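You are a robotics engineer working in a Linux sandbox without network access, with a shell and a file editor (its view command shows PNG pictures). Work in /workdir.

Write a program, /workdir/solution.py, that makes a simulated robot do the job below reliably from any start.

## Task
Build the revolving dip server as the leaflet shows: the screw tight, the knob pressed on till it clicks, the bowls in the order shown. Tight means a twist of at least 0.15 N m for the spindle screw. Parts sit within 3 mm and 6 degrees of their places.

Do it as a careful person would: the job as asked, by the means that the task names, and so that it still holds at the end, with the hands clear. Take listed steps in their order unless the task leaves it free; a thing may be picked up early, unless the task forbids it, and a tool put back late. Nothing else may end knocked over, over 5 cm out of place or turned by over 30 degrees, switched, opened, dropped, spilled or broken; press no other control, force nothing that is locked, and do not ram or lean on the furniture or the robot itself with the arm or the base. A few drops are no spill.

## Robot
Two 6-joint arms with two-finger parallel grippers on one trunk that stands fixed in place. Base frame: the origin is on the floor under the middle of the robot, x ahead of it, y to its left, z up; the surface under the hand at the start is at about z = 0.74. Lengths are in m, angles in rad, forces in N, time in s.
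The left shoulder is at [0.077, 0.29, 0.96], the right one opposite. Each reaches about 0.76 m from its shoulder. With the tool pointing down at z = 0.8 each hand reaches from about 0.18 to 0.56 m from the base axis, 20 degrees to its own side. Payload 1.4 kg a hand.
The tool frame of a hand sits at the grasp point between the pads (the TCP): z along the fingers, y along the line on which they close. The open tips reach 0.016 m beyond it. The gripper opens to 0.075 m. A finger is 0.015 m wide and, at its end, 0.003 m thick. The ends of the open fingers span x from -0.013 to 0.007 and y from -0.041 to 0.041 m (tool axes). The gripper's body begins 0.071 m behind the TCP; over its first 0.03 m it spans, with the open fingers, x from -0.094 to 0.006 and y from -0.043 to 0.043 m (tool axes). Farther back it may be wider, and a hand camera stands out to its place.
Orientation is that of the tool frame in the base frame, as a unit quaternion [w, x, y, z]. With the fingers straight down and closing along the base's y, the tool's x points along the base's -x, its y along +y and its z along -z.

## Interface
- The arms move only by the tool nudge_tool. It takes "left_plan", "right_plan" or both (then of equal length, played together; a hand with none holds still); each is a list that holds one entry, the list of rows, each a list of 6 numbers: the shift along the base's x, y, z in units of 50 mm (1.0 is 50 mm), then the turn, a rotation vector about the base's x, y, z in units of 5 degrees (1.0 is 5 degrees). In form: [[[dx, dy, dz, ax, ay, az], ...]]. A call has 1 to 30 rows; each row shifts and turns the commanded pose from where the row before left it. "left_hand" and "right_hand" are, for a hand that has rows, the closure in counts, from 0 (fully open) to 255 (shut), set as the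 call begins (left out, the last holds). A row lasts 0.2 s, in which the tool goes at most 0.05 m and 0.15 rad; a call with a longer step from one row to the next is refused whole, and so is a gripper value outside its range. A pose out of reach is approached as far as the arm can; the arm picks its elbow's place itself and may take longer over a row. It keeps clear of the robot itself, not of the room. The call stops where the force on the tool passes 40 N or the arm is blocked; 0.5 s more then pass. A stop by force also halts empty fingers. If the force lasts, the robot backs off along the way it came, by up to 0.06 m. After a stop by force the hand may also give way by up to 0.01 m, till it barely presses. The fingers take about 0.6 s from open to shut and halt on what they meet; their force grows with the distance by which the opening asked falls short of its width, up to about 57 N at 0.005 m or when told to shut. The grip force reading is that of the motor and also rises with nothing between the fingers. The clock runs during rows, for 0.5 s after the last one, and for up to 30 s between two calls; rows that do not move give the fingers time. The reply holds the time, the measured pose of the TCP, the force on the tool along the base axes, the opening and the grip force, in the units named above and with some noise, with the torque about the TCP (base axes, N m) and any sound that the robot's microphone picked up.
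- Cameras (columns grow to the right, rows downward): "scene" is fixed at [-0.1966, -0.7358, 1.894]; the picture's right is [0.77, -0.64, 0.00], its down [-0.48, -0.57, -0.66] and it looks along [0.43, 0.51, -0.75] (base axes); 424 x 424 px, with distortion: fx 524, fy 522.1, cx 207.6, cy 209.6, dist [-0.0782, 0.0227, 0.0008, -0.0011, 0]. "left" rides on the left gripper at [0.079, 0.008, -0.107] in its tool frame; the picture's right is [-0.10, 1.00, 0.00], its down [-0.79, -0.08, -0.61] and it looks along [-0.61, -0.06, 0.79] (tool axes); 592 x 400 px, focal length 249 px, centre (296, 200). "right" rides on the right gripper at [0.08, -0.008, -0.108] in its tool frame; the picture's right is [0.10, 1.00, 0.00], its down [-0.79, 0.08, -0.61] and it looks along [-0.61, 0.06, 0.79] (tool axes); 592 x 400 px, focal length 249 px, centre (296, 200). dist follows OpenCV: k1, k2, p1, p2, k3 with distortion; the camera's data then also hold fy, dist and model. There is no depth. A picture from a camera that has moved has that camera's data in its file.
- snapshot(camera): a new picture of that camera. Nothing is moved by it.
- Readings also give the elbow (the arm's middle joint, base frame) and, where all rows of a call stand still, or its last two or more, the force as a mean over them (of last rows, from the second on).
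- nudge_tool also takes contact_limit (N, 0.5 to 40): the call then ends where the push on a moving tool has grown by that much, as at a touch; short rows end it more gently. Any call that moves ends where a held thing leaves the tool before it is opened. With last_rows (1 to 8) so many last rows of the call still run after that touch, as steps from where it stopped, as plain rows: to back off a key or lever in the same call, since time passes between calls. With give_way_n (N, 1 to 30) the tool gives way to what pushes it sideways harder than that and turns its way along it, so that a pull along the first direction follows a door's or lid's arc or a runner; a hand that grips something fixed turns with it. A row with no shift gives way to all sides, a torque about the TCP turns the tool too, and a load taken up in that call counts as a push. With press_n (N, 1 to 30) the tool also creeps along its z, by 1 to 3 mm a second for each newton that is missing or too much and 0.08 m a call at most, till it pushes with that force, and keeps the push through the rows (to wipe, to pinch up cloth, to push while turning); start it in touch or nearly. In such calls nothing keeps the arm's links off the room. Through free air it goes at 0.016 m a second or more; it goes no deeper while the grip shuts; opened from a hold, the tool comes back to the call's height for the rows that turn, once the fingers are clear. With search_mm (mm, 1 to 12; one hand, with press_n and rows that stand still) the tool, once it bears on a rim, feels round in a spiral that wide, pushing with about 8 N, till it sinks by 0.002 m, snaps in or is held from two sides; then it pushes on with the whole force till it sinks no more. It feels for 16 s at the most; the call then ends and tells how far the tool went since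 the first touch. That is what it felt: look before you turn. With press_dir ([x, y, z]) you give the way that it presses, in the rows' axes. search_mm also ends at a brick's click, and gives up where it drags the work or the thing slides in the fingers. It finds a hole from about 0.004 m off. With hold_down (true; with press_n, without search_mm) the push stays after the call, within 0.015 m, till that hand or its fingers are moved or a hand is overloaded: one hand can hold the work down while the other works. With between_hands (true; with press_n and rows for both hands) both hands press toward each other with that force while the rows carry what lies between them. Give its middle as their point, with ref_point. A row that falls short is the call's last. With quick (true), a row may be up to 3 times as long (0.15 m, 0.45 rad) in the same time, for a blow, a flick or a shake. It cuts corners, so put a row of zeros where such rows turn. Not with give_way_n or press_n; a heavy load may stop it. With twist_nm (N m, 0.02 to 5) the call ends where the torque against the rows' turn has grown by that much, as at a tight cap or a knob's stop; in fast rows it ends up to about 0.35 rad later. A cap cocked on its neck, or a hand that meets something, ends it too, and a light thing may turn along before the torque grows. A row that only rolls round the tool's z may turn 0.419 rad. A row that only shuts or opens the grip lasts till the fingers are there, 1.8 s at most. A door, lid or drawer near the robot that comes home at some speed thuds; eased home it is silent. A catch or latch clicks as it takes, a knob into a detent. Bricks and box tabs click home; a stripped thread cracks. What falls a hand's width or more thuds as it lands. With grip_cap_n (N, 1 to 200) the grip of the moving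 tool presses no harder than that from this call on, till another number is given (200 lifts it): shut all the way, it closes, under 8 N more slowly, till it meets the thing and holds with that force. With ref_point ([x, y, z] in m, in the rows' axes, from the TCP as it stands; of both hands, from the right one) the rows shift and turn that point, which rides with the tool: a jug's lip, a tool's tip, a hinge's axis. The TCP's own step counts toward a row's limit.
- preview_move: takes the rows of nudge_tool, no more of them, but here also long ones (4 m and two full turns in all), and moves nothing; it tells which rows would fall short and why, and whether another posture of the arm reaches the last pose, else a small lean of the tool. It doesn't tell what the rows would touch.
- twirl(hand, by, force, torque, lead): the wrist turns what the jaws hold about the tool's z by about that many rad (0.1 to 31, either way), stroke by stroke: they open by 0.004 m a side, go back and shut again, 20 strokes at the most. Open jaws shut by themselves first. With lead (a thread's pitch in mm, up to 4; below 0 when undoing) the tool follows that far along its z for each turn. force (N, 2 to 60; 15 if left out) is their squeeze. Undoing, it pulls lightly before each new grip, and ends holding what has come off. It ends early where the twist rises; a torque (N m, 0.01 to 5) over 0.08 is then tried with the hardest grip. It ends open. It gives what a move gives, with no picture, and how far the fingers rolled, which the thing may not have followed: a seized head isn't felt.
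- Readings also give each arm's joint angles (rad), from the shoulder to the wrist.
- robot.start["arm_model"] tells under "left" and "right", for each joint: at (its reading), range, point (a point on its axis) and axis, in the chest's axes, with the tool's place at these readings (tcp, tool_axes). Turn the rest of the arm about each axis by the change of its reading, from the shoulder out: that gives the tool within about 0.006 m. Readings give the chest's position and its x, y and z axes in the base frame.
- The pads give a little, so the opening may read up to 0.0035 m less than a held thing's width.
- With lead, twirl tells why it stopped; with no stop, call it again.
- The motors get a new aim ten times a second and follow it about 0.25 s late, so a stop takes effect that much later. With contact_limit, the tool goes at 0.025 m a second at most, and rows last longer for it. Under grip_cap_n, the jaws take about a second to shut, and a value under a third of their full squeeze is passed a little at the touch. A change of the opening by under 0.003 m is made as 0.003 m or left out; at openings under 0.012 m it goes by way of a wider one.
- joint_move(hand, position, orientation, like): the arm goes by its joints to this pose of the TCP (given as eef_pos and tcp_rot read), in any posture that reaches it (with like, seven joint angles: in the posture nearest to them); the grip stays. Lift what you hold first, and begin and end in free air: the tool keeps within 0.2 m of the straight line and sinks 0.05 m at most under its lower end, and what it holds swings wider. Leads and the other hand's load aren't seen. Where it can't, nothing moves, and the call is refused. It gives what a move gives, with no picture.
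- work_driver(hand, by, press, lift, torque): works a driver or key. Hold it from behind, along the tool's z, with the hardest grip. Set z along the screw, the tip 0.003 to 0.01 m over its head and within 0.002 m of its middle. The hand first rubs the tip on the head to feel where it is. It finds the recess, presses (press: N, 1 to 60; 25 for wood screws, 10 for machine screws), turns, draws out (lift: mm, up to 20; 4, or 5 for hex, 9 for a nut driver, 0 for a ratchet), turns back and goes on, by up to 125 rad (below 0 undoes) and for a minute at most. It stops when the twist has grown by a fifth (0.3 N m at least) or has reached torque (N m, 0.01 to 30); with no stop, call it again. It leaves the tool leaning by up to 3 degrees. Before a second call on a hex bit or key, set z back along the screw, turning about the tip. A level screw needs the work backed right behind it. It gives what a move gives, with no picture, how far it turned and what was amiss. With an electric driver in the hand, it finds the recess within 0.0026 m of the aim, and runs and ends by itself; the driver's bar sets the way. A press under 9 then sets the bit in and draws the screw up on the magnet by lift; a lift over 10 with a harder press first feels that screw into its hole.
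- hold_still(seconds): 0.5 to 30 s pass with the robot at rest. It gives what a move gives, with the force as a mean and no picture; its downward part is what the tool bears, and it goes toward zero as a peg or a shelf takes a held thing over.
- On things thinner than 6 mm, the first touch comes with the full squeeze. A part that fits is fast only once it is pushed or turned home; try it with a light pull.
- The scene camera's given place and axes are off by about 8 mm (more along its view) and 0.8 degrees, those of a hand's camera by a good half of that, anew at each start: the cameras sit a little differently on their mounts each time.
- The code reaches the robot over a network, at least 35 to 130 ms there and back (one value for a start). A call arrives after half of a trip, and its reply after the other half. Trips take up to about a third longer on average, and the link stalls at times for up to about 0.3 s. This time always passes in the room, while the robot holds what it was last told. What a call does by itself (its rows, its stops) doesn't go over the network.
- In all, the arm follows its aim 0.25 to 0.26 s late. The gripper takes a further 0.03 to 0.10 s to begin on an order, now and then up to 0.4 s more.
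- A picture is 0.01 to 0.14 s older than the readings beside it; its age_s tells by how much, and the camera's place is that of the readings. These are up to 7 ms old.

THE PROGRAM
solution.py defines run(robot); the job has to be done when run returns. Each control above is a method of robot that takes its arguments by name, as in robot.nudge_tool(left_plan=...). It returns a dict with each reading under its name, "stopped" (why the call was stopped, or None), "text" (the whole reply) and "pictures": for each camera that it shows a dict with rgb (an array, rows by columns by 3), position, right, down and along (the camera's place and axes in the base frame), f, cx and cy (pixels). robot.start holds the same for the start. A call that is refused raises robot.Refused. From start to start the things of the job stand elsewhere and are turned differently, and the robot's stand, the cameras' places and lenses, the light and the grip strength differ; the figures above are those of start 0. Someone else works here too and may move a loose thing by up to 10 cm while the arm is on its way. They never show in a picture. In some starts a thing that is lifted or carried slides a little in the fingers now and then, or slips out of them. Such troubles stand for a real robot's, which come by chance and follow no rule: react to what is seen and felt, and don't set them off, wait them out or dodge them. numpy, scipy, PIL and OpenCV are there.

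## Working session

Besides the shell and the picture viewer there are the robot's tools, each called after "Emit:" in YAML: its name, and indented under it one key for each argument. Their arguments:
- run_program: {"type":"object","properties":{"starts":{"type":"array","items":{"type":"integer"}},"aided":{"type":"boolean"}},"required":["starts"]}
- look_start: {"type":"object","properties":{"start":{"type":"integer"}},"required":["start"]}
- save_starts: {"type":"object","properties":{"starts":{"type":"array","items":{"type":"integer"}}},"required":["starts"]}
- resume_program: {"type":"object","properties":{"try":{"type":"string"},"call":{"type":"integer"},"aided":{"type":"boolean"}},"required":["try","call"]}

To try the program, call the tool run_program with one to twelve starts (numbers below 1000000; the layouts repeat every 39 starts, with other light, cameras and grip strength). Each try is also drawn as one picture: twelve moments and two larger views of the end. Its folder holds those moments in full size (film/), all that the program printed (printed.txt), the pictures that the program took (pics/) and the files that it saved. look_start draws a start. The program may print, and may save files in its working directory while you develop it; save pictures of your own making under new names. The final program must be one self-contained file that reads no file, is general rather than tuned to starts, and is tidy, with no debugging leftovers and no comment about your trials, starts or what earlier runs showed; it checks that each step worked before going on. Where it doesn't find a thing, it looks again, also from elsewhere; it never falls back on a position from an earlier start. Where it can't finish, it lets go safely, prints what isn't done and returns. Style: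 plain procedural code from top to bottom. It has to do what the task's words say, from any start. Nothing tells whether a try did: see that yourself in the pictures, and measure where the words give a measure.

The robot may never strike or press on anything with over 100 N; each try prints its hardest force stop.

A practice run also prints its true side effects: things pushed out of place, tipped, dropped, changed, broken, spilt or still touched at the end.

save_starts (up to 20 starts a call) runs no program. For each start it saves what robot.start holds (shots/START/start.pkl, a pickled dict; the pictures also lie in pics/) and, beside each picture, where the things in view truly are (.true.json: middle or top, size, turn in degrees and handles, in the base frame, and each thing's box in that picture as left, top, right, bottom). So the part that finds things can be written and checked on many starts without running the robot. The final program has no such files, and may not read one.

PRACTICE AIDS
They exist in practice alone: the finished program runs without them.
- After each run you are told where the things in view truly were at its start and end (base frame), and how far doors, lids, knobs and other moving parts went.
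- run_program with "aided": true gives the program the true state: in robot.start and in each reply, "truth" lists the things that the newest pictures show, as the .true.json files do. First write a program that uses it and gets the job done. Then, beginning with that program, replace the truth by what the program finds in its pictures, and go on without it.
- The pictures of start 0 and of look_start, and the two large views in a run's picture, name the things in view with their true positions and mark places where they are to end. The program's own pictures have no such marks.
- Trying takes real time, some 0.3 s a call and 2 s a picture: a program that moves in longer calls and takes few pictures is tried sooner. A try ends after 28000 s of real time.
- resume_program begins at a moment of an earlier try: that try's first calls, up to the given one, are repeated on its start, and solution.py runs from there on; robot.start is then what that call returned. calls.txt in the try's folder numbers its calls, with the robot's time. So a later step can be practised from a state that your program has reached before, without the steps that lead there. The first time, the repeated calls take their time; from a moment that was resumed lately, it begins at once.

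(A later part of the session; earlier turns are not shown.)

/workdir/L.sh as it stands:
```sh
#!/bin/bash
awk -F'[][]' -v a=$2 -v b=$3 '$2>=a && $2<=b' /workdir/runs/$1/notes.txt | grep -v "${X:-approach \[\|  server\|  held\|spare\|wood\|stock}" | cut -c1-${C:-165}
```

```bash
cd /workdir && ./L.sh 034_start1010 100 125 | grep -vE "approach|server" | cut -c1-700 | tail -22; ./L.sh 034_start1010 320 445 | grep -E "bush|SEARCH" | cut -c1-120; echo; ./L.sh 034_start1001 715 760 | grep -vE "approach|server" | cut -c1-160; grep "] stroke" runs/034_start25/notes.txt runs/034_start1027/notes.txt | cut -c1-190 | awk -F: '{a[$1]=a[$1] "\n" $2} END{for(k in a){n=split(a[k],x,"\n"); print k; for(i=n-5;i<=n;i++) print x[i]}}'
```

```text
[104] same base [-2.3  1.7  2.7]
[104] ===== 0 listed t=142 mem 370 cpu 60
[104] drag [ 0.5912 -0.0491  0.74  ] [0.4212 0.0009 0.74  ] 0.2143 0.0289
[115] ! stopped in row 21 (right hand): the held thing left the tool []
[116] dragged [0.4008 0.0015 0.74  ] [0.4212 0.0009 0.74  ]
[122] ===== 1 glide t=206 mem 370 cpu 61
[122] move glide left 4.6 [0.421 0.195 0.749] [-15.  30. -30.  30.   0.] None
[323] ===== 7 bush t=454 mem 372 cpu 69
[323] NO WAY bush []
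[323] SEARCH bush
[381] NO WAY bush []
[381] SEARCH bush
[439] move bush right 5.5 [ 0.499 -0.474  0.749] [-90.   0. -60.   0.   0.] None
[445]    refind bush err [-7.6 -7.3 -1.2] tilt 0 0 z [0.749, 0.795]

[716]    sits 0.78 104 1.00 [ 0.7  1.  -0.7] [-0.001  0.002  0.001]
[716]    released bowl err [-9.1  6.2  0.8] tilt 0 1 z [0.781, 0.811]
[716] ===== 14 bowl t=1090 mem 375 cpu 95
[716] move bowl right 1.1 [ 0.36  -0.322  0.749] [-0. 10. 30. 10.  0.] None
[721]    refind 0.86 135 [3.  1.6 0.7] [  0. 134.]
[721]    refind bowl err [-3.8  4.6  1. ] tilt 0 0 z [0.749, 0.779]
[724]    shut right [ 367.9 -320.1  788.6] F [-1.4, -0.9, 4.3] w 0.0667 gf 0.1000
[724] NOT TAKEN [6.5 0.2 6.2] 0.0667
[726] move bowl right 1.2 [ 0.363 -0.32   0.75 ] [-30.  10.  30.  10.   0.] None
[731]    refind 0.90 140 [-0.1 -0.4 -0.2] [  0. -84.]
[731]    refind bowl err [-3.9  4.2  0.8] tilt 0 0 z [0.749, 0.779]
[736]    shut right [ 361.6 -319.5  781.1] F [0.6, 0.8, 1.7] w 0.0530 gf 15.8000
[736]    grasp [-0.5 -0.2 -1.1]
[739]    lifted bowl err [-4.8  4.1  2.3] tilt 1 2 z [0.763, 0.794]
[748]    hover bowl err [-9.8  4.8  1.2] tilt 1 1 z [0.793, 0.824] believed [-1.6 -1.7 13.1] true [-1.6 -0.9 11.9]
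[750]    lowered right [435.1 -18.2 812.1] F [0.5, -0.4, 3.8] w 0.0530 gf 16.3000
[752]    lowered bowl err [-8.6  5.7  0.7] tilt 0 1 z [0.781, 0.811] believed [-0.8 -0.7  0. ] true [-1.9 -0.9 -0.7]
[757]    sits 0.91 133 0.98 [ 0.1 -0.4 -0.6] [ 0.002  0.001 -0.003]
[757]    released bowl err [-8.6  5.7  0.7] tilt 0 1 z [0.781, 0.811]
[757] ===== 15 bowl t=1145 mem 375 cpu 97
[757] move bowl right 3.5 [ 0.5   -0.061  0.749] [-30.  15.  45.  15.   0.] None
runs/034_start25/notes.txt
[606] stroke 174 4.85 [0.05, 0.03, 0.04] 0.0115 50.0000 [(23.0, [0.797, 0.823]), (-152.0, [0.74, 0.804])]
[617] stroke 175 5.33 [0.08, -0.02, 0.06] 0.0115 50.3000 [(-150.0, [0.797, 0.823]), (-152.0, [0.74, 0.804])]
[629] stroke 160 5.78 [0.02, -0.02, -0.01] 0.0120 50.2000 [(121.0, [0.796, 0.822]), (-152.0, [0.74, 0.804])]
[641] stroke 39 5.89 [0.0, -0.01, -0.02] 0.0117 50.1000 [(120.0, [0.796, 0.822]), (-152.0, [0.74, 0.804])]
[654] stroke 41 6.00 [0.07, 0.06, -0.01] 0.0117 50.2000 [(119.0, [0.796, 0.822]), (-152.0, [0.74, 0.804])]
[666] stroke 104 6.29 [0.06, 0.02, -0.05] 0.0117 49.9000 [(117.0, [0.796, 0.822]), (-152.0, [0.74, 0.804])]
runs/034_start1027/notes.txt
[717] stroke 174 4.85 [0.11, 0.16, 0.06] 0.0122 53.3000 [(-67.0, [0.797, 0.823]), (4.0, [0.74, 0.804])]
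[728] stroke 174 5.33 [-0.01, -0.09, 0.09] 0.0118 52.7000 [(122.0, [0.797, 0.823]), (4.0, [0.74, 0.804])]
[739] stroke 118 5.66 [0.01, 0.08, 0.01] 0.0118 53.2000 [(35.0, [0.796, 0.822]), (4.0, [0.74, 0.804])]
[750] stroke 128 6.02 [0.01, -0.04, -0.03] 0.0118 52.7000 [(30.0, [0.796, 0.822]), (4.0, [0.74, 0.804])]
[761] stroke 67 6.20 [0.04, -0.04, -0.02] 0.0118 53.0000 [(29.0, [0.796, 0.822]), (4.0, [0.74, 0.804])]
[772] stroke 69 6.40 [0.02, 0.03, -0.01] 0.0118 53.2000 [(27.0, [0.796, 0.822]), (4.0, [0.74, 0.804])]
```

```bash
cd /workdir && ls && wc -l src/*.py
```

```text
L.sh
an1.py
an2.py
an3.py
an4.py
bias.py
build.sh
bw.py
cast.py
cov.py
cov2.py
cov3.py
cov4.py
det.py
det2.py
e1.py
e2.py
e3.py
e4.py
e5.py
ed.py
ed1.py
err.py
final.sh
fing.py
fit0.py
hv.py
hv2.py
hv3.py
hv4.py
lagan.py
leaf.py
lint.py
lowstat.py
ly.py
mont.py
mp.py
off.py
old
pics
pl.py
rep.py
rf.py
rs.py
runs
runs_006_start0.pkl
runs_006_start9.pkl
scr.py
shots
shp.py
solution.py
src
src_bak_c10
src_bak_c10b
src_bak_c6
src_bak_c7
src_bak_c8
src_bak_c9
st.py
st2.py
start0
survey.py
survey2.py
sv.py
sz.py
t.py
t1.py
t2.py
t3.py
t4.py
tb.py
tg.py
tl.py
tn.py
tn2.py
tn3.py
tt.py
tw.py
tw2.py
tw3.py
up.py
v
vw.py
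wt.py
   182 src/a_arm.py
   244 src/b_move.py
   181 src/c_see.py
   186 src/d_cal.py
    69 src/dev.py
    43 src/dev0.py
    35 src/dev1.py
   337 src/e_find.py
   280 src/f_plan.py
   285 src/g_act.py
   343 src/h_job.py
    34 src/kin.py
     1 src/state22.py
    13 src/x1.py
    56 src/x2.py
    66 src/x3.py
    85 src/x4.py
    13 src/x5.py
    24 src/x6.py
     1 src/xf.py
    56 src/xlib.py
     9 src/xr.py
  2543 total
```

```bash
cd /workdir && cat src/g_act.py
```

```text
# ---------------------------------------------------------------- taking a part and putting it in

# where a part is tried next, in mm along and across the camera's view, if it has not gone in
RETRIES = [(0, 0), (-1, 0), (0, 0), (0, 1.5), (0, -1.5), (1.5, 0), (-2.5, 0), (3, 0)]


def find_server(hand):
    """Looks for the server from above, over a wide span; False if it isn't seen."""
    for distance, veer in ((0.28, 0), (0.36, 40), (0.36, -40), (0.24, 0)):
        view = overlook(hand, W.base + 0.03 * UP, distance, veer * DEG)
        found = view and fit_server(view)
        if view and (found and found.score > 0.7 or fit_server(view, 0.12, 180) or found):
            return True
    return False


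def forget(part):
    W.loose = [other for other in W.loose if other is not part]


def refind(view, part):
    """A closer fit of a loose part, or None if it isn't there."""
    if part.kind == "top":
        found = fit_top(view, (part.p, part.R), 0.012)
        return found and Bag(kind="top", **vars(found))
    found = max(guesses(view, part.kind, middle_of(part), 0.012, True),
                key=lambda f: f.merit + 0.003 * f.count + 0.1 * alike(f, part, 0.02))
    note('   refind %.2f %d' % (found.merit, found.count), ((middle_of(found) - middle_of(part)) * 1e3).round(1), np.degrees(lean_of(found.R)).round())  #D
    if found.merit < 0.41 or found.count < 13:
        return None
    return flipped(found) if part.kind != "screw" and lies(found) and found.R[:, 2] @ part.R[:, 2] < 0 else found


def find_ball(part):
    """Looks closely at one end of a lying glide, if a hand can, and turns its axis so that it points to the ball."""
    weigh_obstacles(part)
    point, axis = middle_of(part) + 0.035 * UP, lean_of(part.R)[1]
    yaws = axis + np.array([-30, 0, 30, 150, 180, 210]) * DEG
    ways = sorted((stance_cost(hand, point, 0.022, yaw, tilt) + 12 * np.sin(yaw - axis) ** 2, hand, yaw, tilt)
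                  for hand, yaw, tilt in product(SIDE, yaws, (25 * DEG, 35 * DEG)))
    for cost, hand, yaw, tilt in ways[:3]:
        R = attitude(yaw, tilt)
        if cost > 40:
            return
        open_jaws(hand, 0.03)
        view = travel(hand, point - R @ pad(R), R) and approach(hand, point - R @ pad(R), R, 0.01) and look(hand)
        found = view and refind(view, part)
        if not (found and lies(found)):
            continue
        facing = unit(view.eye[0] - middle_of(found)) @ found.R[:, 2]
        found = flipped(found) if facing < 0 else found
        face = found.p + np.vstack([circle(r, 0.0166, 24) for r in (0.002, 0.004, 0.006, 0.007)]) @ found.R.T
        contrast = sample(hues(view)[2], project(view, face)).std()
        note('   ball %.2f %.3f' % (facing, contrast))  #D
        if abs(facing) > 0.55 and not 0.08 < contrast < 0.12:
            found = found if contrast > 0.1 else flipped(found)
            part.p, part.R, part.ball_seen = found.p, found.R, True
            return


def fit_held(view, sunk=False):
    """Corrects from a picture how the part sits in the fingers; it is more likely to slide down than sideways."""
    held, part = W.arm[view.hand].held, in_hand(view.hand, view.grip)
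    shape, view = sunk_shape(held.kind) if sunk else KINDS[held.kind].shape, clear_view(view, part)
    start = at_height(view.grip[0] + view.grip[1] @ held.pinch - held.along * part.R[:, 2], part.p[2])
    doubt = [0.0011, 0.0011, 0.0025] + [0.06 if held.kind in ("bush", "screw", "top") else 0.02] * 3
    shifts = lattice(0.003, 0.001, np.arange(-0.012, 0.0081, 0.001))
    match = edge_match(view, shape, (start, part.R), shifts) - 2 * np.linalg.norm(shifts * [2, 2, 1], axis=1)
    slid = shifts[match.argmax()]
    same, other = (fit(view, shape, (start + shift, part.R), doubt, (3, 2, 2, 1.5)) for shift in (0, slid))
    found = other if other.score > same.score + 0.12 else same
    note('   held %.2f %d' % (found.score, found.count), ((found.p - part.p) * 1e3).round(1), turn_vector(found.R @ part.R.T).round(3))  #D
    if found.score > 0.45 and found.count >= 15:
        held.p, held.R = view.grip[1].T @ (found.p - view.grip[0]), view.grip[1].T @ found.R


def feel_depth(hand, excess):
    """The camera can't well tell how far off a small held part is; the height at which it has touched down does."""
    held = W.arm[hand].held
    ray = unit(held.pinch - CAMERA)
    slope = (tool_pose(hand)[1] @ ray)[2]
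    if abs(excess) < 0.006 and KINDS[held.kind].radius < 0.02:
        felt = np.clip(held.felt - excess * slope / (slope ** 2 + 0.23), -0.004, 0.004)
        shift = ray * (felt - held.felt)
        held.p, held.pinch, held.felt = held.p + shift, held.pinch + shift, felt


def open_jaws(hand, width):
    W.arm[hand].held = None
    send(hand, still(2), width + PLAY)


def shut_jaws(hand, width, force, spare=0.0):
    """Closes the fingers; True if they stop on something of this width, or wider by no more than spare."""
    for _ in range(2):
        if send(hand, still(3), 0, grip_cap_n=force):
            break
    return -0.005 < opening(hand) - width < 0.003 + spare


def descend(hand, p, R, clearance):
    """Brings the tool exactly over a pose, then straight down to it; False if it didn't get there."""
    if approach(hand, p + clearance * UP, R, 0.0012):
        lower(hand, tool_pose(hand)[0][2] - p[2])
    return norm(tool_pose(hand)[0] - p) < 0.006


def take(move):
    """Grips the part of a move; False if it wasn't as expected, and what is known of it has been corrected."""
    hand, grasp, part, R = move.hand, move.grasp, Bag(**vars(move.grasp.part)), move.take
    spec, point, gap = KINDS[part.kind], grasp_point(part, grasp), grasp.width + grasp.spare
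    clearance = relief_of(part).max() - point[2] + 0.01
    hover = point - R @ pad(R) + (clearance + 0.012) * UP
    open_jaws(hand, gap)
    if not (travel(hand, hover + 0.02 * UP, R) and approach(hand, hover, R, 0.01)):
        W.barred.append((hand, point, R))
        return False
    found = refind(look(hand), part)
    truth('refind', part.kind, found)  #D
    if found is None:
        W.barred.append((hand, point, R))
        W.empty.append(middle_of(part))
        W.stale = True
        return False
    move.loose.p, move.loose.R = found.p, found.R
    swing = wrap(lean_of(found.R)[1] - lean_of(part.R)[1]) if lies(part) else 0.0
    if lies(found) != lies(part) or abs(swing) > 12 * DEG or apart(grasp_point(found, grasp), point) > 0.012:
        move.loose.ball_seen &= alike(found, part, 0.02)
        return False
    point, R = grasp_point(found, grasp), rz(swing) @ R
    taken = descend(hand, point - R @ pad(R), R, clearance) and shut_jaws(hand, grasp.width, spec.force, grasp.spare)
    st(hand, 'shut')  #D
    if not taken:
        note('NOT TAKEN', ((tool_pose(hand)[0] + tool_pose(hand)[1] @ pad(R) - point) * 1e3).round(1), opening(hand))  #D
        W.barred.append((hand, point, R))
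        open_jaws(hand, gap)
        rise(hand, 0.03)
        return False
    p, R = tool_pose(hand)
    pinch, axes = R.T @ (point - p) * [1, 0, 1], R.T @ found.R
    note('   grasp', ((R.T @ (point - p) - pad(R)) * 1e3).round(1))  #D
    for _ in range(2):
        axes = turn(np.cross(axes[:, 2], unit(axes[:, 2] * ([0, 1, 0] if grasp.ends else [1, 0, 1])))) @ axes
    forget(move.loose)
    W.bare |= (relief_of(move.loose) > 0) & (part.kind not in ("washer", "screw"))
    W.arm[hand].held = Bag(kind=part.kind, loose=move.loose, p=pinch - grasp.along * axes[:, 2], R=axes, pinch=pinch,
                           along=grasp.along, width=gap, gripped=opening(hand), felt=0.0,
                           hull=spec.hull - 0.012 * UP * (part.kind == "top"),
                           origin=(Bag(kind=part.kind, p=found.p, R=found.R), attitude(*angles_of(R))))
    return True


def let_go(hand):
    """Opens the fingers, and lifts them clear of the part."""
    spec = KINDS[W.arm[hand].held.kind]
    open_jaws(hand, W.arm[hand].held.width)
    rise(hand, spec.height - spec.grip[0] + 0.018)


def put_down(hand, goal, R):
    """Sets the held part on a free spot, where it counts as loose again."""
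    held, ground = W.arm[hand].held, float(cell(W.ground, middle_of(goal)))
    body = (held.p + KINDS[held.kind].hull @ held.R.T) @ R.T
    p = at_height(goal.p - R @ held.p, ground - body[:, 2].min() - 0.001)
    if not (travel(hand, p + 0.04 * UP, R) and descend(hand, p, R, 0.012)):
        lower(hand, tool_pose(hand)[0][2] - p[2])
    part = in_hand(hand, tool_pose(hand))
    let_go(hand)
    held.loose.p, held.loose.R = at_height(part.p, goal.p[2]), goal.R
    W.loose.append(held.loose)


def set_aside(hand):
    """Stands the held part on the free spot that is easiest to reach, or else puts it back where it came from."""
    held, tilt = W.arm[hand].held, angles_of(upright(hand, 0))[1]
    weigh_obstacles()
    ways = [(stance_cost(hand, spot + held.along * UP, held.width, yaw, tilt), yaw, tuple(spot))
            for spot in free_spots(Bag(kind=held.kind, R=np.eye(3))) for yaw in YAWS if held.kind != "top"]
    cost, yaw, spot = min(ways, default=(np.inf, 0, None))
    if cost < 25:
        put_down(hand, Bag(kind=held.kind, p=np.array(spot), R=np.eye(3)), attitude(yaw, tilt))
    else:
        put_down(hand, *held.origin)


def upright(hand, yaw):
    """The attitude at a yaw in which the held part stands upright."""
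    axis = W.arm[hand].held.R[:, 2]
    return attitude(yaw, np.clip(np.arctan2(-axis[0], -axis[2]), TILTS[0] - TILT_STEP, TILTS[-1] + TILT_STEP))


def sight_seat(hand, seat, sunk=False):
    """Looks from where the hand is; the seat's place, or None if the server isn't seen."""
    view, held = look(hand), W.arm[hand].held
    if held:
        fit_held(view, sunk)
    server = None if held and held.kind == "top" else fit_server(view) or fit_server(view, 0.02, 15)
    return server and Bag(p=server.p + server.R @ seat.offset)


def come_to_seat(hand, seat, R):
    """Takes the hand close over a seat; the seat's place as seen from there, or None."""
    spec = KINDS[seat.kind]
    for _ in range(3):
        p = place_of(seat) + (spec.entry + spec.grip[0] + 0.025) * UP - R @ pad(R)
        seen = travel(hand, p + 0.015 * UP, R) and approach(hand, p, R, 0.005) and sight_seat(hand, seat)
        if seen or not find_server(hand):
            return seen
    return None


def insert(hand, seat, yaw, goal):
    """Lowers the held part into its seat, trying round about if it is held up; False if it never went in."""
    spec, held, tilt = KINDS[seat.kind], W.arm[hand].held, angles_of(upright(hand, yaw))[1]
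    # a part that touches down slides away from the camera, by so many mm
    drift = 1.2 if seat.kind in ("washer", "bowl") else np.sin(tilt)
    for along, across in RETRIES:
        offset = rz(yaw) @ [(along - drift) / 1000, across / 1000, spec.entry + 0.006]
        for _ in range(4):
            R = upright(hand, yaw)
            if angles_of(R)[1] > max(tilt + 8 * DEG, 40 * DEG):
                return False  # it has turned so far in the fingers that the camera would come down on the server
            approach(hand, goal + offset - R @ held.p, R, 0.001)
            seen = sight_seat(hand, seat)
            goal, part = seen.p if seen else goal, in_hand(hand, tool_pose(hand))
            truth('hover', seat.kind, part, goal)  #D
            if apart(part.p, goal + offset) < 0.0013 and part.R[2, 2] > np.cos(3 * DEG):
                break
        if apart(part.p, goal + offset) > 0.005:
            return False
        lower(hand, part.p[2] - goal[2] + 0.003)
        st(hand, 'lowered')  #D
        seen = sight_seat(hand, seat, True)
        goal = seen.p if seen else goal
        truth('lowered', seat.kind, in_hand(hand, tool_pose(hand)), goal)  #D
        part = in_hand(hand, tool_pose(hand))
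        height = part.p[2] - goal[2]
        if seat.kind in ("bush", "top") and 0.006 < height < spec.entry - 0.009 and apart(part.p, goal) < 0.005:
            lower(hand, height)  # it binds while it is held, and slides the rest of the way once it is let go
            return True
        home = height < np.clip(0.76 * spec.entry, 0.0045, 0.0072)
        feel_depth(hand, height - (0.0005 if home else spec.entry))
        if home and apart(in_hand(hand, tool_pose(hand)).p, goal) < (0.0022 if seat.kind == "washer" else 0.005):
            return True
        rise(hand, spec.entry + 0.008 - height)
        if seat.kind == "screw" and apart(part.p, goal + offset) > 0.004:
            return False  # it has been levered round in the fingers and has to be taken anew
    return False


def sits(view, seat):
    """Whether a picture shows a part home in its seat."""
    if seat.kind == "top":
        server = fit_server(view, 0.012, 36)
        return bool(server) and abs(server.p[2] - TABLE) < 0.006 and server.R[2, 2] > np.cos(3 * DEG)
    part = Bag(kind=seat.kind, p=place_of(seat), R=np.eye(3))
    server = fit_server(behind(view, [part])) or fit_server(behind(view, [part]), 0.02, 15)
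    if not server:
        return False
    p, view = server.p + server.R @ seat.offset, clear_view(view, part)
    found = fit(view, sunk_shape(seat.kind), (p, server.R), [0.001, 0.001, 0.002, 0.03, 0.03, 0.03], (3, 2, 1.5))
    colour = colour_match(view, seat.kind, (found.p, found.R))[0]
    note('   sits %.2f %d %.2f' % (found.score, found.count, colour), ((found.p - p) * 1e3).round(1), turn_vector(found.R @ server.R.T).round(3))  #D
    sharp = found.score > 0.82 and found.count >= 24
    there = sharp or found.score > 0.5 and (colour > 0.25 or seat.kind in ("screw", "knob"))
    straight = found.R[:, 2] @ server.R[:, 2] > np.cos(5 * DEG)
    return there and straight and apart(found.p, p) < 0.003 and abs(found.p[2] - p[2]) < 0.004


def check_seats(hand, seats):
    """Looks at the server from above, if need be from several sides, and notes which of some seats have their parts."""
    doubtful = seats
    W.fitted += [seat for seat in seats if seat not in W.fitted]
    for distance, veer in ((0.24, 0), (0.2, 60), (0.2, -60)):
        view = overlook(hand, W.base + 0.03 * UP, distance, veer * DEG)
        doubtful = [seat for seat in doubtful if not (view and sits(view, seat))]
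        if not doubtful:
            return
        if veer == 0 and not (view and fit_server(view)):
            find_server(hand)
    note('EMPTY', [(seat.kind, np.round(seat.offset, 3)) for seat in doubtful])  #D
    W.fitted = [seat for seat in W.fitted if seat not in doubtful]
    W.stale = True
```

```bash
cd /workdir && cat src/h_job.py
```

```text
# ---------------------------------------------------------------- the job

def look_about(hand):
    """Nine pictures of the hand's half of the table; each new search takes them from elsewhere."""
    shift, swing = [(0, 0), (0.04, 0.4), (-0.03, -0.4)][W.searches % 3]
    views = []
    for x, y, yaw in ((0.18, 0.15, 0), (0.02, 0.15, 0), (-0.14, 0.15, 0), (-0.16, 0.05, -80), (-0.2, 0.28, -80),
                      (-0.21, 0.34, 80), (-0.15, 0.38, 0), (0.02, 0.38, 0), (0.18, 0.38, 0)):
        target = W.middle + [x + shift, (y + shift) * SIDE[hand], 0]
        veer = np.clip((yaw * DEG * SIDE[hand] or swing) - bearing(hand, target), -1.5, 1.5)
        views.append(overlook(hand, target, 0.36, veer))
    return [view for view in views if view]


def list_parts(views, sought=None):
    """Renews the maps and the list of loose parts."""
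    map_table(views)
    W.loose, W.stale = take_stock(views, 0.012, sought), False
    name_woods([part for part in W.loose if part.kind == "bowl"])
    for part in W.loose:
        part.seen = None
    known = sum(relief_of(part) for part in W.loose if part.kind != "washer") + near(W.base, 0.115)
    W.clutter = grown(grown(~W.bare & ~grown(known > 0, 0.008), -0.004), 0.004)
    note('stock', [(p.kind, p.p.round(3), 'lies' * int(lies(p))) for p in W.loose])  #D


def calibrate_and_survey():
    """Calibrates both arms on the base and looks over the table; the pictures, or None if the base has moved."""
    first, views = find_base(), []
    W.middle = W.base
    for hand in sorted(SIDE, key=lambda hand: hand != first):
        if not calibrate_arm(hand, [(0.25, 0, 0), (0.22, 60, 0), (0.22, -60, 0), (0.24, 0, 30), (0.2, -30, 10)]):
            return None
        own = look_about(hand)
        learn_tint(hand, own)
        views += own
    earlier, p, _ = W.sightings[0]
    eye = place_camera(earlier, W.arm[first].model)
    for tilt in (15 * DEG, 30 * DEG):
        view = overlook(first, W.base + 0.02 * UP, 0.25, 0, tilt)
        found = view and fit_base(view, W.base, 0.016)
        note('same base', found and ((found.p - eye[0] - eye[1] @ p) * 1e3).round(1))  #D
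        if found and norm(found.p - eye[0] - eye[1] @ p) < 0.006:
            return views
    return None


def get_to_know(robot):
    """Learns where the hands truly are, and finds all parts."""
    begin(robot)
    for _ in range(4):
        views = calibrate_and_survey()
        if views:
            break
    else:
        raise Unfinished("the arms could not be calibrated on the base")
    for view in views:
        develop(view)
    map_table(views)
    note_landmarks(take_stock(views, 0.016))
    update_models()
    W.sightings, W.landmarks = [], []
    for view in views:
        develop(view)
    list_parts(views)


def search(kind):
    """Looks over the whole table anew."""
    note('SEARCH', kind)  #D
    hands = sorted(SIDE, key=lambda hand: W.arm[hand].parked)
    find_server(hands[0])
    list_parts([view for hand in hands for view in look_about(hand)], kind)
    W.searches += 1


def out_of_reach(p):
    return np.hypot(max(0, apart(p, shoulder("left")) - 0.44), max(0, apart(p, shoulder("right")) - 0.5))


def draw_base_near():
    """Slides the base by its spindle over bare table to where both arms reach it better, if there is such a place."""
    room = elbow_room((W.bare & (W.ground < TABLE + 0.001)) | near(W.base, 0.112))
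    apart_from_tall = elbow_room((relief() < 0.772) | near(W.base, 0.105))
    goals = [W.base + shift for shift in lattice(0.18, 0.005) if cell(apart_from_tall, W.base + shift) > 0.125
             and cell(room, np.linspace(W.base, W.base + shift, 20)).min() > 0.105]
    goal = min(goals + [W.base], key=lambda p: out_of_reach(p) + 0.1 * apart(p, W.base))
    note('drag', W.base, goal, out_of_reach(W.base), out_of_reach(goal))  #D
    if out_of_reach(W.base) - out_of_reach(goal) < 0.04:
        return
    weigh_obstacles()
    point = 0.05 * UP
    ways = [(sum(stance_cost(hand, p + point, 0.022, yaw, tilt) for p in (W.base, goal)), hand, yaw, tilt)
            for hand, yaw, tilt in product(SIDE, YAWS, TILTS[7:])]
    cost, hand, yaw, tilt = min(ways)
    R = attitude(yaw, tilt)
    point -= R @ pad(R)
    if cost == np.inf:
        return
    open_jaws(hand, 0.022)
    travel(hand, W.base + point + 0.05 * UP, R)
    approach(hand, W.base + point + 0.035 * UP, R, 0.01)
    if fit_server(look(hand), 0.02):
        if descend(hand, W.base + point, R, 0.025) and shut_jaws(hand, 0.0136, 40):
            beyond = goal + 0.02 * unit(goal - W.base)
            follow(hand, [(p + point, R) for p in np.linspace(W.base, beyond, 8)[1:]], 0.01)
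            follow(hand, [tool_pose(hand)], 0.01)
            W.bare |= near(W.base, 0.112)
            W.base = at_height(tool_pose(hand)[0] - point, TABLE)
            note('dragged', W.base, goal)  #D
        open_jaws(hand, 0.022)
        rise(hand, 0.04)
    find_server(hand)


def choose_move(seat):
    """The next move toward filling a seat, or None. Glides that lie come last."""
    parts = [part for part in W.loose if part.kind == seat.kind and part.wood == seat.wood]
    if seat.kind == "glide":
        parts = [part for part in parts if not lies(part)] or parts
        for part in parts:
            if lies(part) and not part.ball_seen:
                find_ball(part)
    move = best_move(parts, seat) if parts else None
    if parts and (move is None or move.cost > 38):
        move = clearing_move(move.loose if move else parts[0], seat, move.cost if move else np.inf) or move
    if move is None:
        note('NO WAY', seat.kind, [part.p for part in parts])  #D
        W.empty += [middle_of(part) for part in parts]
        W.stale = True
    return move


def bring(move, seat):
    """Takes a part to a free spot or into its seat. The top hides the server, so the empty hand looks there first."""
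    note('move', move.loose.kind, move.hand, '%.1f' % move.cost, move.loose.p.round(3), np.degrees([*angles_of(move.take), *angles_of(move.put), move.grasp.skew]).round(), move.goal and move.goal.p.round(3))  #D
    hand, yaw, is_top = move.hand, angles_of(move.put)[0], move.loose.kind == "top"
    seen = is_top and come_to_seat(hand, seat, move.put)
    if is_top and not seen:
        W.barred.append((hand, place_of(seat), move.put))
        return
    if not take(move):
        return
    W.heard, lag = [], W.arm[hand].lag
    rise(hand, 0.035 if is_top else 0.018)
    if is_top:
        approach(hand, *tool_pose(hand), 0.005)
    fit_held(look(hand))
    truth('lifted', move.loose.kind, in_hand(hand, tool_pose(hand)))  #D
    R = upright(hand, yaw)
    if move.goal:
        put_down(hand, move.goal, move.put)
    else:
        if is_top:
            seen = travel(hand, seen.p + (KINDS["top"].entry + 0.025) * UP - R @ W.arm[hand].held.p, R) and seen
        else:
            seen = come_to_seat(hand, seat, R)
        if seen and insert(hand, seat, yaw, seen.p):
            leave_in_seat(hand, seat, lag)
        else:
            note('NOT IN', seat.kind)  #D
            W.barred.append((hand, place_of(seat), move.put))
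            set_aside(hand)
    if is_top:
        W.arm[hand].lag = lag


def leave_in_seat(hand, seat, lag):
    """Lets go of a part in its seat, after pressing it home if it is the knob, and makes sure that it sits."""
    if seat.kind == "knob":
        press(hand, range(8, 37, 4))
    part = in_hand(hand, tool_pose(hand))
    if seat.kind == "top":
        W.arm[hand].lag, W.base_yaw = lag, np.arctan2(part.R[1, 0], part.R[0, 0])
        follow(hand, [tool_pose(hand)], 0.005)
    let_go(hand)
    W.fitted.append(seat)
    home = sits(look(hand), seat)
    truth('released', seat.kind, part)  #D
    if not home:
        check_seats(hand, [seat])


def install(seat):
    """Fits a part in a seat, and starts over where it slips, isn't found or doesn't sit."""
    if is_fitted(seat.kind, seat.offset): return  #D
    checkpoint(seat.kind)  #D
    last_search = W.searches + 7
    for _ in range(24):
        if seat in W.fitted or W.stale and W.searches == last_search:
            break
        if W.stale:
            search(seat.kind)
        move = choose_move(seat)
        try:
            if move:
                bring(move, seat)
        except Slipped:
            place = in_hand(move.hand, tool_pose(move.hand)).p
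            note('SLIPPED', seat.kind, place)  #D
            W.arm[move.hand].lag = LAG
            let_go(move.hand)
            if apart(place, place_of(seat)) < 0.02:
                check_seats(move.hand, [seat])
            else:
                W.stale = True
    if seat not in W.fitted:
        raise Unfinished(f"the {seat.wood + ' ' if seat.wood else ''}{seat.kind} could not be fitted")


def install_all(seats):
    """Fits some parts in their order, then makes sure that they all still sit."""
    if is_fitted('top') and seats[0].kind == 'glide': return  #D
    for _ in range(3):
        for seat in seats:
            install(seat)
        check_seats(min(SIDE, key=lambda hand: W.arm[hand].parked), seats)
        if all(seat in W.fitted for seat in seats):
            return
    raise Unfinished(f"the {seats[0].kind}s did not stay in their places")


PITCH, THREAD = 0.00125, 0.0067  # how far the screw goes down in a turn, and in all


def screw_pose(hand, height, veer, tilt):
    R = attitude(bearing(hand, W.base) + veer, tilt)
    return at_height(W.base, height) - R @ pad(R), R


def tighten(seat):
    """Turns the screw down with the fingers till it holds against their twist twice running; False if it is gone."""
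    if getattr(W, 'tight', False): return True  #D
    checkpoint('tighten')  #D
    hand, spec = min(SIDE, key=lambda hand: apart(shoulder(hand), W.base)), KINDS["screw"]
    for sweep, tilt in product(np.radians([90, 75, 60, 45, 30]), np.radians([14, 20, 26, 32])):
        if min(slack(hand, *screw_pose(hand, 0.84, veer, tilt)) for veer in np.linspace(-sweep, sweep, 7)) > 0.04:
            break
    turns, stops, misses, absent = 0.0, 0, 0, 0
    open_jaws(hand, spec.width)
    while turns < 10 and misses < 5:
        seat.offset = 0, 0, spec.seat - min(PITCH * turns, THREAD)
        height = TABLE + seat.offset[2] + spec.grip[0] - 0.0015
        travel(hand, *screw_pose(hand, height + 0.03, sweep, tilt))
        approach(hand, *screw_pose(hand, height + 0.016, sweep, tilt), 0.01)
        view = look(hand)
        server = fit_server(view) or fit_server(view, 0.02, 36)
        if server is None:
            misses += 1
            find_server(hand)
            continue
        height += server.p[2] - TABLE
        force, limit = (28, {}) if turns <= 4.2 else (200, {"twist_nm": 0.27 if turns < 7 else 0.19})
        poses = [screw_pose(hand, height, veer, tilt) for veer in np.arange(sweep, -sweep - 0.01, -7 * DEG)]
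        if descend(hand, *poses[0], 0.0105) and shut_jaws(hand, spec.width, force):
            start = wrap(angles_of(tool_pose(hand)[1])[0] - bearing(hand, W.base))
            follow(hand, poses[1:], **limit)
            stroke = start - wrap(angles_of(tool_pose(hand)[1])[0] - bearing(hand, W.base))
            stops = stops + 1 if "torque" in (W.reply["stopped"] or "") else 0
            turns += max(stroke / (2 * np.pi), 0.05)
            note('stroke', '%.0f %.2f' % (stroke / DEG, turns), W.reply[hand + '_wrist_torque'], opening(hand), W.reply[hand + '_finger_force'], [(t['yaw'], t['foot_top_z']) for t in true('screw') + true('base')])  #D
        else:
            note('MISSED HEAD', opening(hand), tool_pose(hand)[0] - screw_pose(hand, height, sweep, tilt)[0])  #D
            misses, absent = misses + 1, absent + (opening(hand) < 0.003)
        open_jaws(hand, spec.width)
        rise(hand, 0.025)
        if absent > 1:
            return False
        if stops > 1 and (stroke < 30 * DEG or stops > 3):
            seat.offset = 0, 0, spec.seat - THREAD
            if not sits(look(hand), seat):
                check_seats(hand, [seat])
            if seat not in W.fitted:
                break
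            W.tight = True  #D
            return True
    raise Unfinished("the screw did not come tight")


def fasten():
    """Sets the screw in and tightens it; starts over if it has fallen out."""
    for _ in range(3):
        seat = seat_for("screw")
        install(seat)
        seat = [s for s in W.fitted if s.kind == 'screw'][0]  #D
        if tighten(seat):
            return
        W.fitted.remove(seat)
        W.stale = True
    raise Unfinished("the screw did not stay in the spindle")


def click_knob(seat):
    """Takes hold of the knob again and presses it till it has clicked."""
    for _ in range(3):
        if clicked():
            return
        W.fitted.remove(seat)
        move = best_move([loose_part("knob", place_of(seat), np.eye(3))], seat)
        if move and take(move):
            press(move.hand, range(12, 45, 4))
            let_go(move.hand)
        W.fitted.append(seat)
    if not clicked():
        raise Unfinished("the knob did not click")


def build():
    install_all([seat_for("glide", pocket) for pocket in POCKETS] + [seat_for("bush")])
    install(seat_for("top"))
    install(seat_for("washer"))
    fasten()
    knob = seat_for("knob")
    install(knob)
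    click_knob(knob)
    install_all([seat_for("bowl", recess, wood) for recess, wood in zip(RECESSES, WOODS)])


def withdraw():
    """Puts down whatever is still held and takes both hands clear."""
    for hand, arm in W.arm.items():
        try:
            if arm.held:
                set_aside(hand)
            if not arm.parked:
                park(hand)
        except (Unfinished, W.robot.Refused) as trouble:
            open_jaws(hand, 0.06)
            print(f"The {hand} hand has let go but may not be clear: {trouble}.")


def run(robot):
    try:
        get_to_know(robot)
        draw_base_near()
        build()
        print("The dip server is built.")
    except (Unfinished, robot.Refused) as trouble:
        missing = [kind for kind, spec in KINDS.items() if sum(seat.kind == kind for seat in W.fitted) < spec.count]
        print(f"Not done: {trouble}. Still to be fitted: {', '.join(missing) or 'nothing'}.")
    withdraw()
```

```bash
cd /workdir && cat sv.py && python3 sv.py 2>&1 | tail -40; cat ed.py final.sh build.sh
```

```text
import re,glob,sys,collections,numpy as np
V=lambda s:np.array([float(x) for x in s.split()])
S=collections.defaultdict(list); Lw=collections.defaultdict(list)
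for f in sorted(glob.glob('runs/02[5-9]*/notes.txt')+glob.glob('runs/03*/notes.txt')):
    kind=None
    for l in open(f):
        m=re.match(r'\[(\d+)\] move (\w+)',l)
        if m: kind=m[2]; first=True
        m=re.match(r'\[(\d+)\] +sits (\S+) (\d+) (\S+) \[([^\]]*)\] \[([^\]]*)\]',l)
        if m and kind:
            d,r=V(m[5]),V(m[6]); S[kind,'close' if first else 'above'].append((float(m[2]),int(m[3]),np.hypot(*d[:2]),d[2],np.degrees(np.hypot(*r[:2])),f[5:-10]+':'+m[1])); first=False
        m=re.match(r'\[(\d+)\] +lowered (\w+) err.*z \[(\S+), (\S+)\] believed \[([^\]]*)\] true \[([^\]]*)\]',l)
        if m: b,t=V(m[5]),V(m[6]); Lw[m[2]].append((np.hypot(*b[:2]),b[2],np.hypot(*t[:2]),t[2],float(m[3]),f[5:-10]+':'+m[1]))
for k,v in sorted(S.items()):
    v=[x for x in v if x[0]>.5 and 'start53' not in x[5]]; a=np.array([x[:5] for x in v]); q=lambda c,p:np.percentile(a[:,c],p).round(1)
    print(k,len(v),'lat',q(2,[50,95,99,100]),'z',q(3,[0,1,50,95,99,100]),'tilt',q(4,[50,95,99,100]))
    print('     worst',[(x[5][1:],x[1],round(x[3],1),round(x[4],1)) for x in sorted(v,key=lambda x:-x[4])[:5]])
v=Lw['bowl']; print('bowl believed lat,h | true lat,h, foot')
for x in sorted(v,key=lambda x:x[1]):
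    if x[1]<4.6 and (x[0]>2.6 or x[1]>2.8): print('  %.1f %.1f | %.1f %.1f %.3f'%x[:5],x[5])
print(len(v))
     worst [('26_start38:1070', 47, np.float64(-0.3), np.float64(5.5)), ('30_start72:414', 49, np.float64(-0.8), np.float64(2.7)), ('30_start73:424', 60, np.float64(0.8), np.float64(2.7)), ('30_start67:416', 49, np.float64(0.6), np.float64(2.5)), ('34_start25:429', 55, np.float64(-0.4), np.float64(2.4))]
bowl believed lat,h | true lat,h, foot
  10.4 -1.3 | 0.6 2.6 0.780 027_start82:931
  4.2 -1.0 | 3.6 -0.0 0.781 025_start7:1181
  4.3 -0.5 | 3.3 -0.7 0.781 025_start26:914
  4.1 -0.2 | 4.0 -1.0 0.781 034_start1001:711
  5.0 -0.0 | 3.3 0.8 0.781 029_start51:899
  5.1 0.1 | 4.1 1.0 0.781 030_start70:865
  3.9 0.3 | 2.6 1.0 0.781 029_start51:924
  5.5 2.3 | 2.9 4.4 0.781 027_start82:946
  6.3 2.8 | 2.1 4.6 0.785 027_start82:918
  0.6 2.9 | 0.7 2.1 0.780 028_start83:1014
  1.5 3.0 | 17.2 7.6 0.786 027_start80:1075
  9.1 3.1 | 9.0 7.2 0.786 027_start80:1041
  4.7 3.2 | 2.8 3.9 0.785 027_start80:982
  6.2 3.2 | 2.6 5.2 0.785 027_start80:997
  4.5 3.3 | 2.3 4.2 0.785 027_start82:893
  0.6 3.3 | 0.7 3.5 0.784 027_start84:833
  0.7 3.5 | 1.4 3.4 0.784 025_start7:1081
  1.3 3.5 | 3.6 3.8 0.785 026_start15:920
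  1.1 3.5 | 1.9 4.5 0.785 027_start82:739
  4.0 3.5 | 2.9 5.2 0.783 030_start64:797
  3.6 3.5 | 2.9 3.9 0.784 030_start64:877
  2.8 3.5 | 3.5 3.4 0.784 030_start68:914
  0.8 3.7 | 2.8 5.3 0.785 026_start23:901
  1.5 3.8 | 1.2 4.3 0.785 034_start1000:867
  1.2 3.9 | 0.9 3.9 0.785 027_start84:803
  5.2 4.0 | 4.3 7.1 0.786 027_start80:1026
  5.8 4.1 | 8.8 8.1 0.786 027_start80:1061
  3.7 4.1 | 0.5 5.2 0.784 027_start82:872
  0.8 4.2 | 1.2 4.9 0.785 025_start7:1114
  0.8 4.2 | 0.7 4.3 0.784 027_start82:832
  6.8 4.2 | 5.7 6.1 0.786 029_start49:1070
  2.5 4.2 | 0.3 4.8 0.784 029_start49:1125
  3.9 4.3 | 4.0 6.8 0.786 027_start80:1006
  1.3 4.4 | 1.4 4.3 0.784 025_start7:1147
  2.5 4.4 | 1.8 3.7 0.779 029_start51:835
  4.5 4.4 | 4.6 6.1 0.786 034_start1010:1034
  5.6 4.5 | 2.9 6.0 0.781 029_start49:922
217
def sub(f,a,b):
    s=open(f'/workdir/src/{f}.py').read(); assert a in s,(f,a); open(f'/workdir/src/{f}.py','w').write(s.replace(a,b))
def between(f,a,b,new):
    s=open(f'/workdir/src/{f}.py').read(); i=s.index(a); j=s.index(b,i+1) if b else len(s); open(f'/workdir/src/{f}.py','w').write(s[:i]+new+s[j:])
#!/bin/bash
cat src/[a-h]_*.py | grep -v '#D$' > ${1:-solution.py}; python3 -m py_compile ${1:-solution.py} && python3 lint.py ${1:-solution.py}
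#!/bin/bash
# usage: build.sh x1  -> dev build
cat src/[a-h]_*.py src/dev.py src/$1.py > solution.py; python3 -c "import solution"
```

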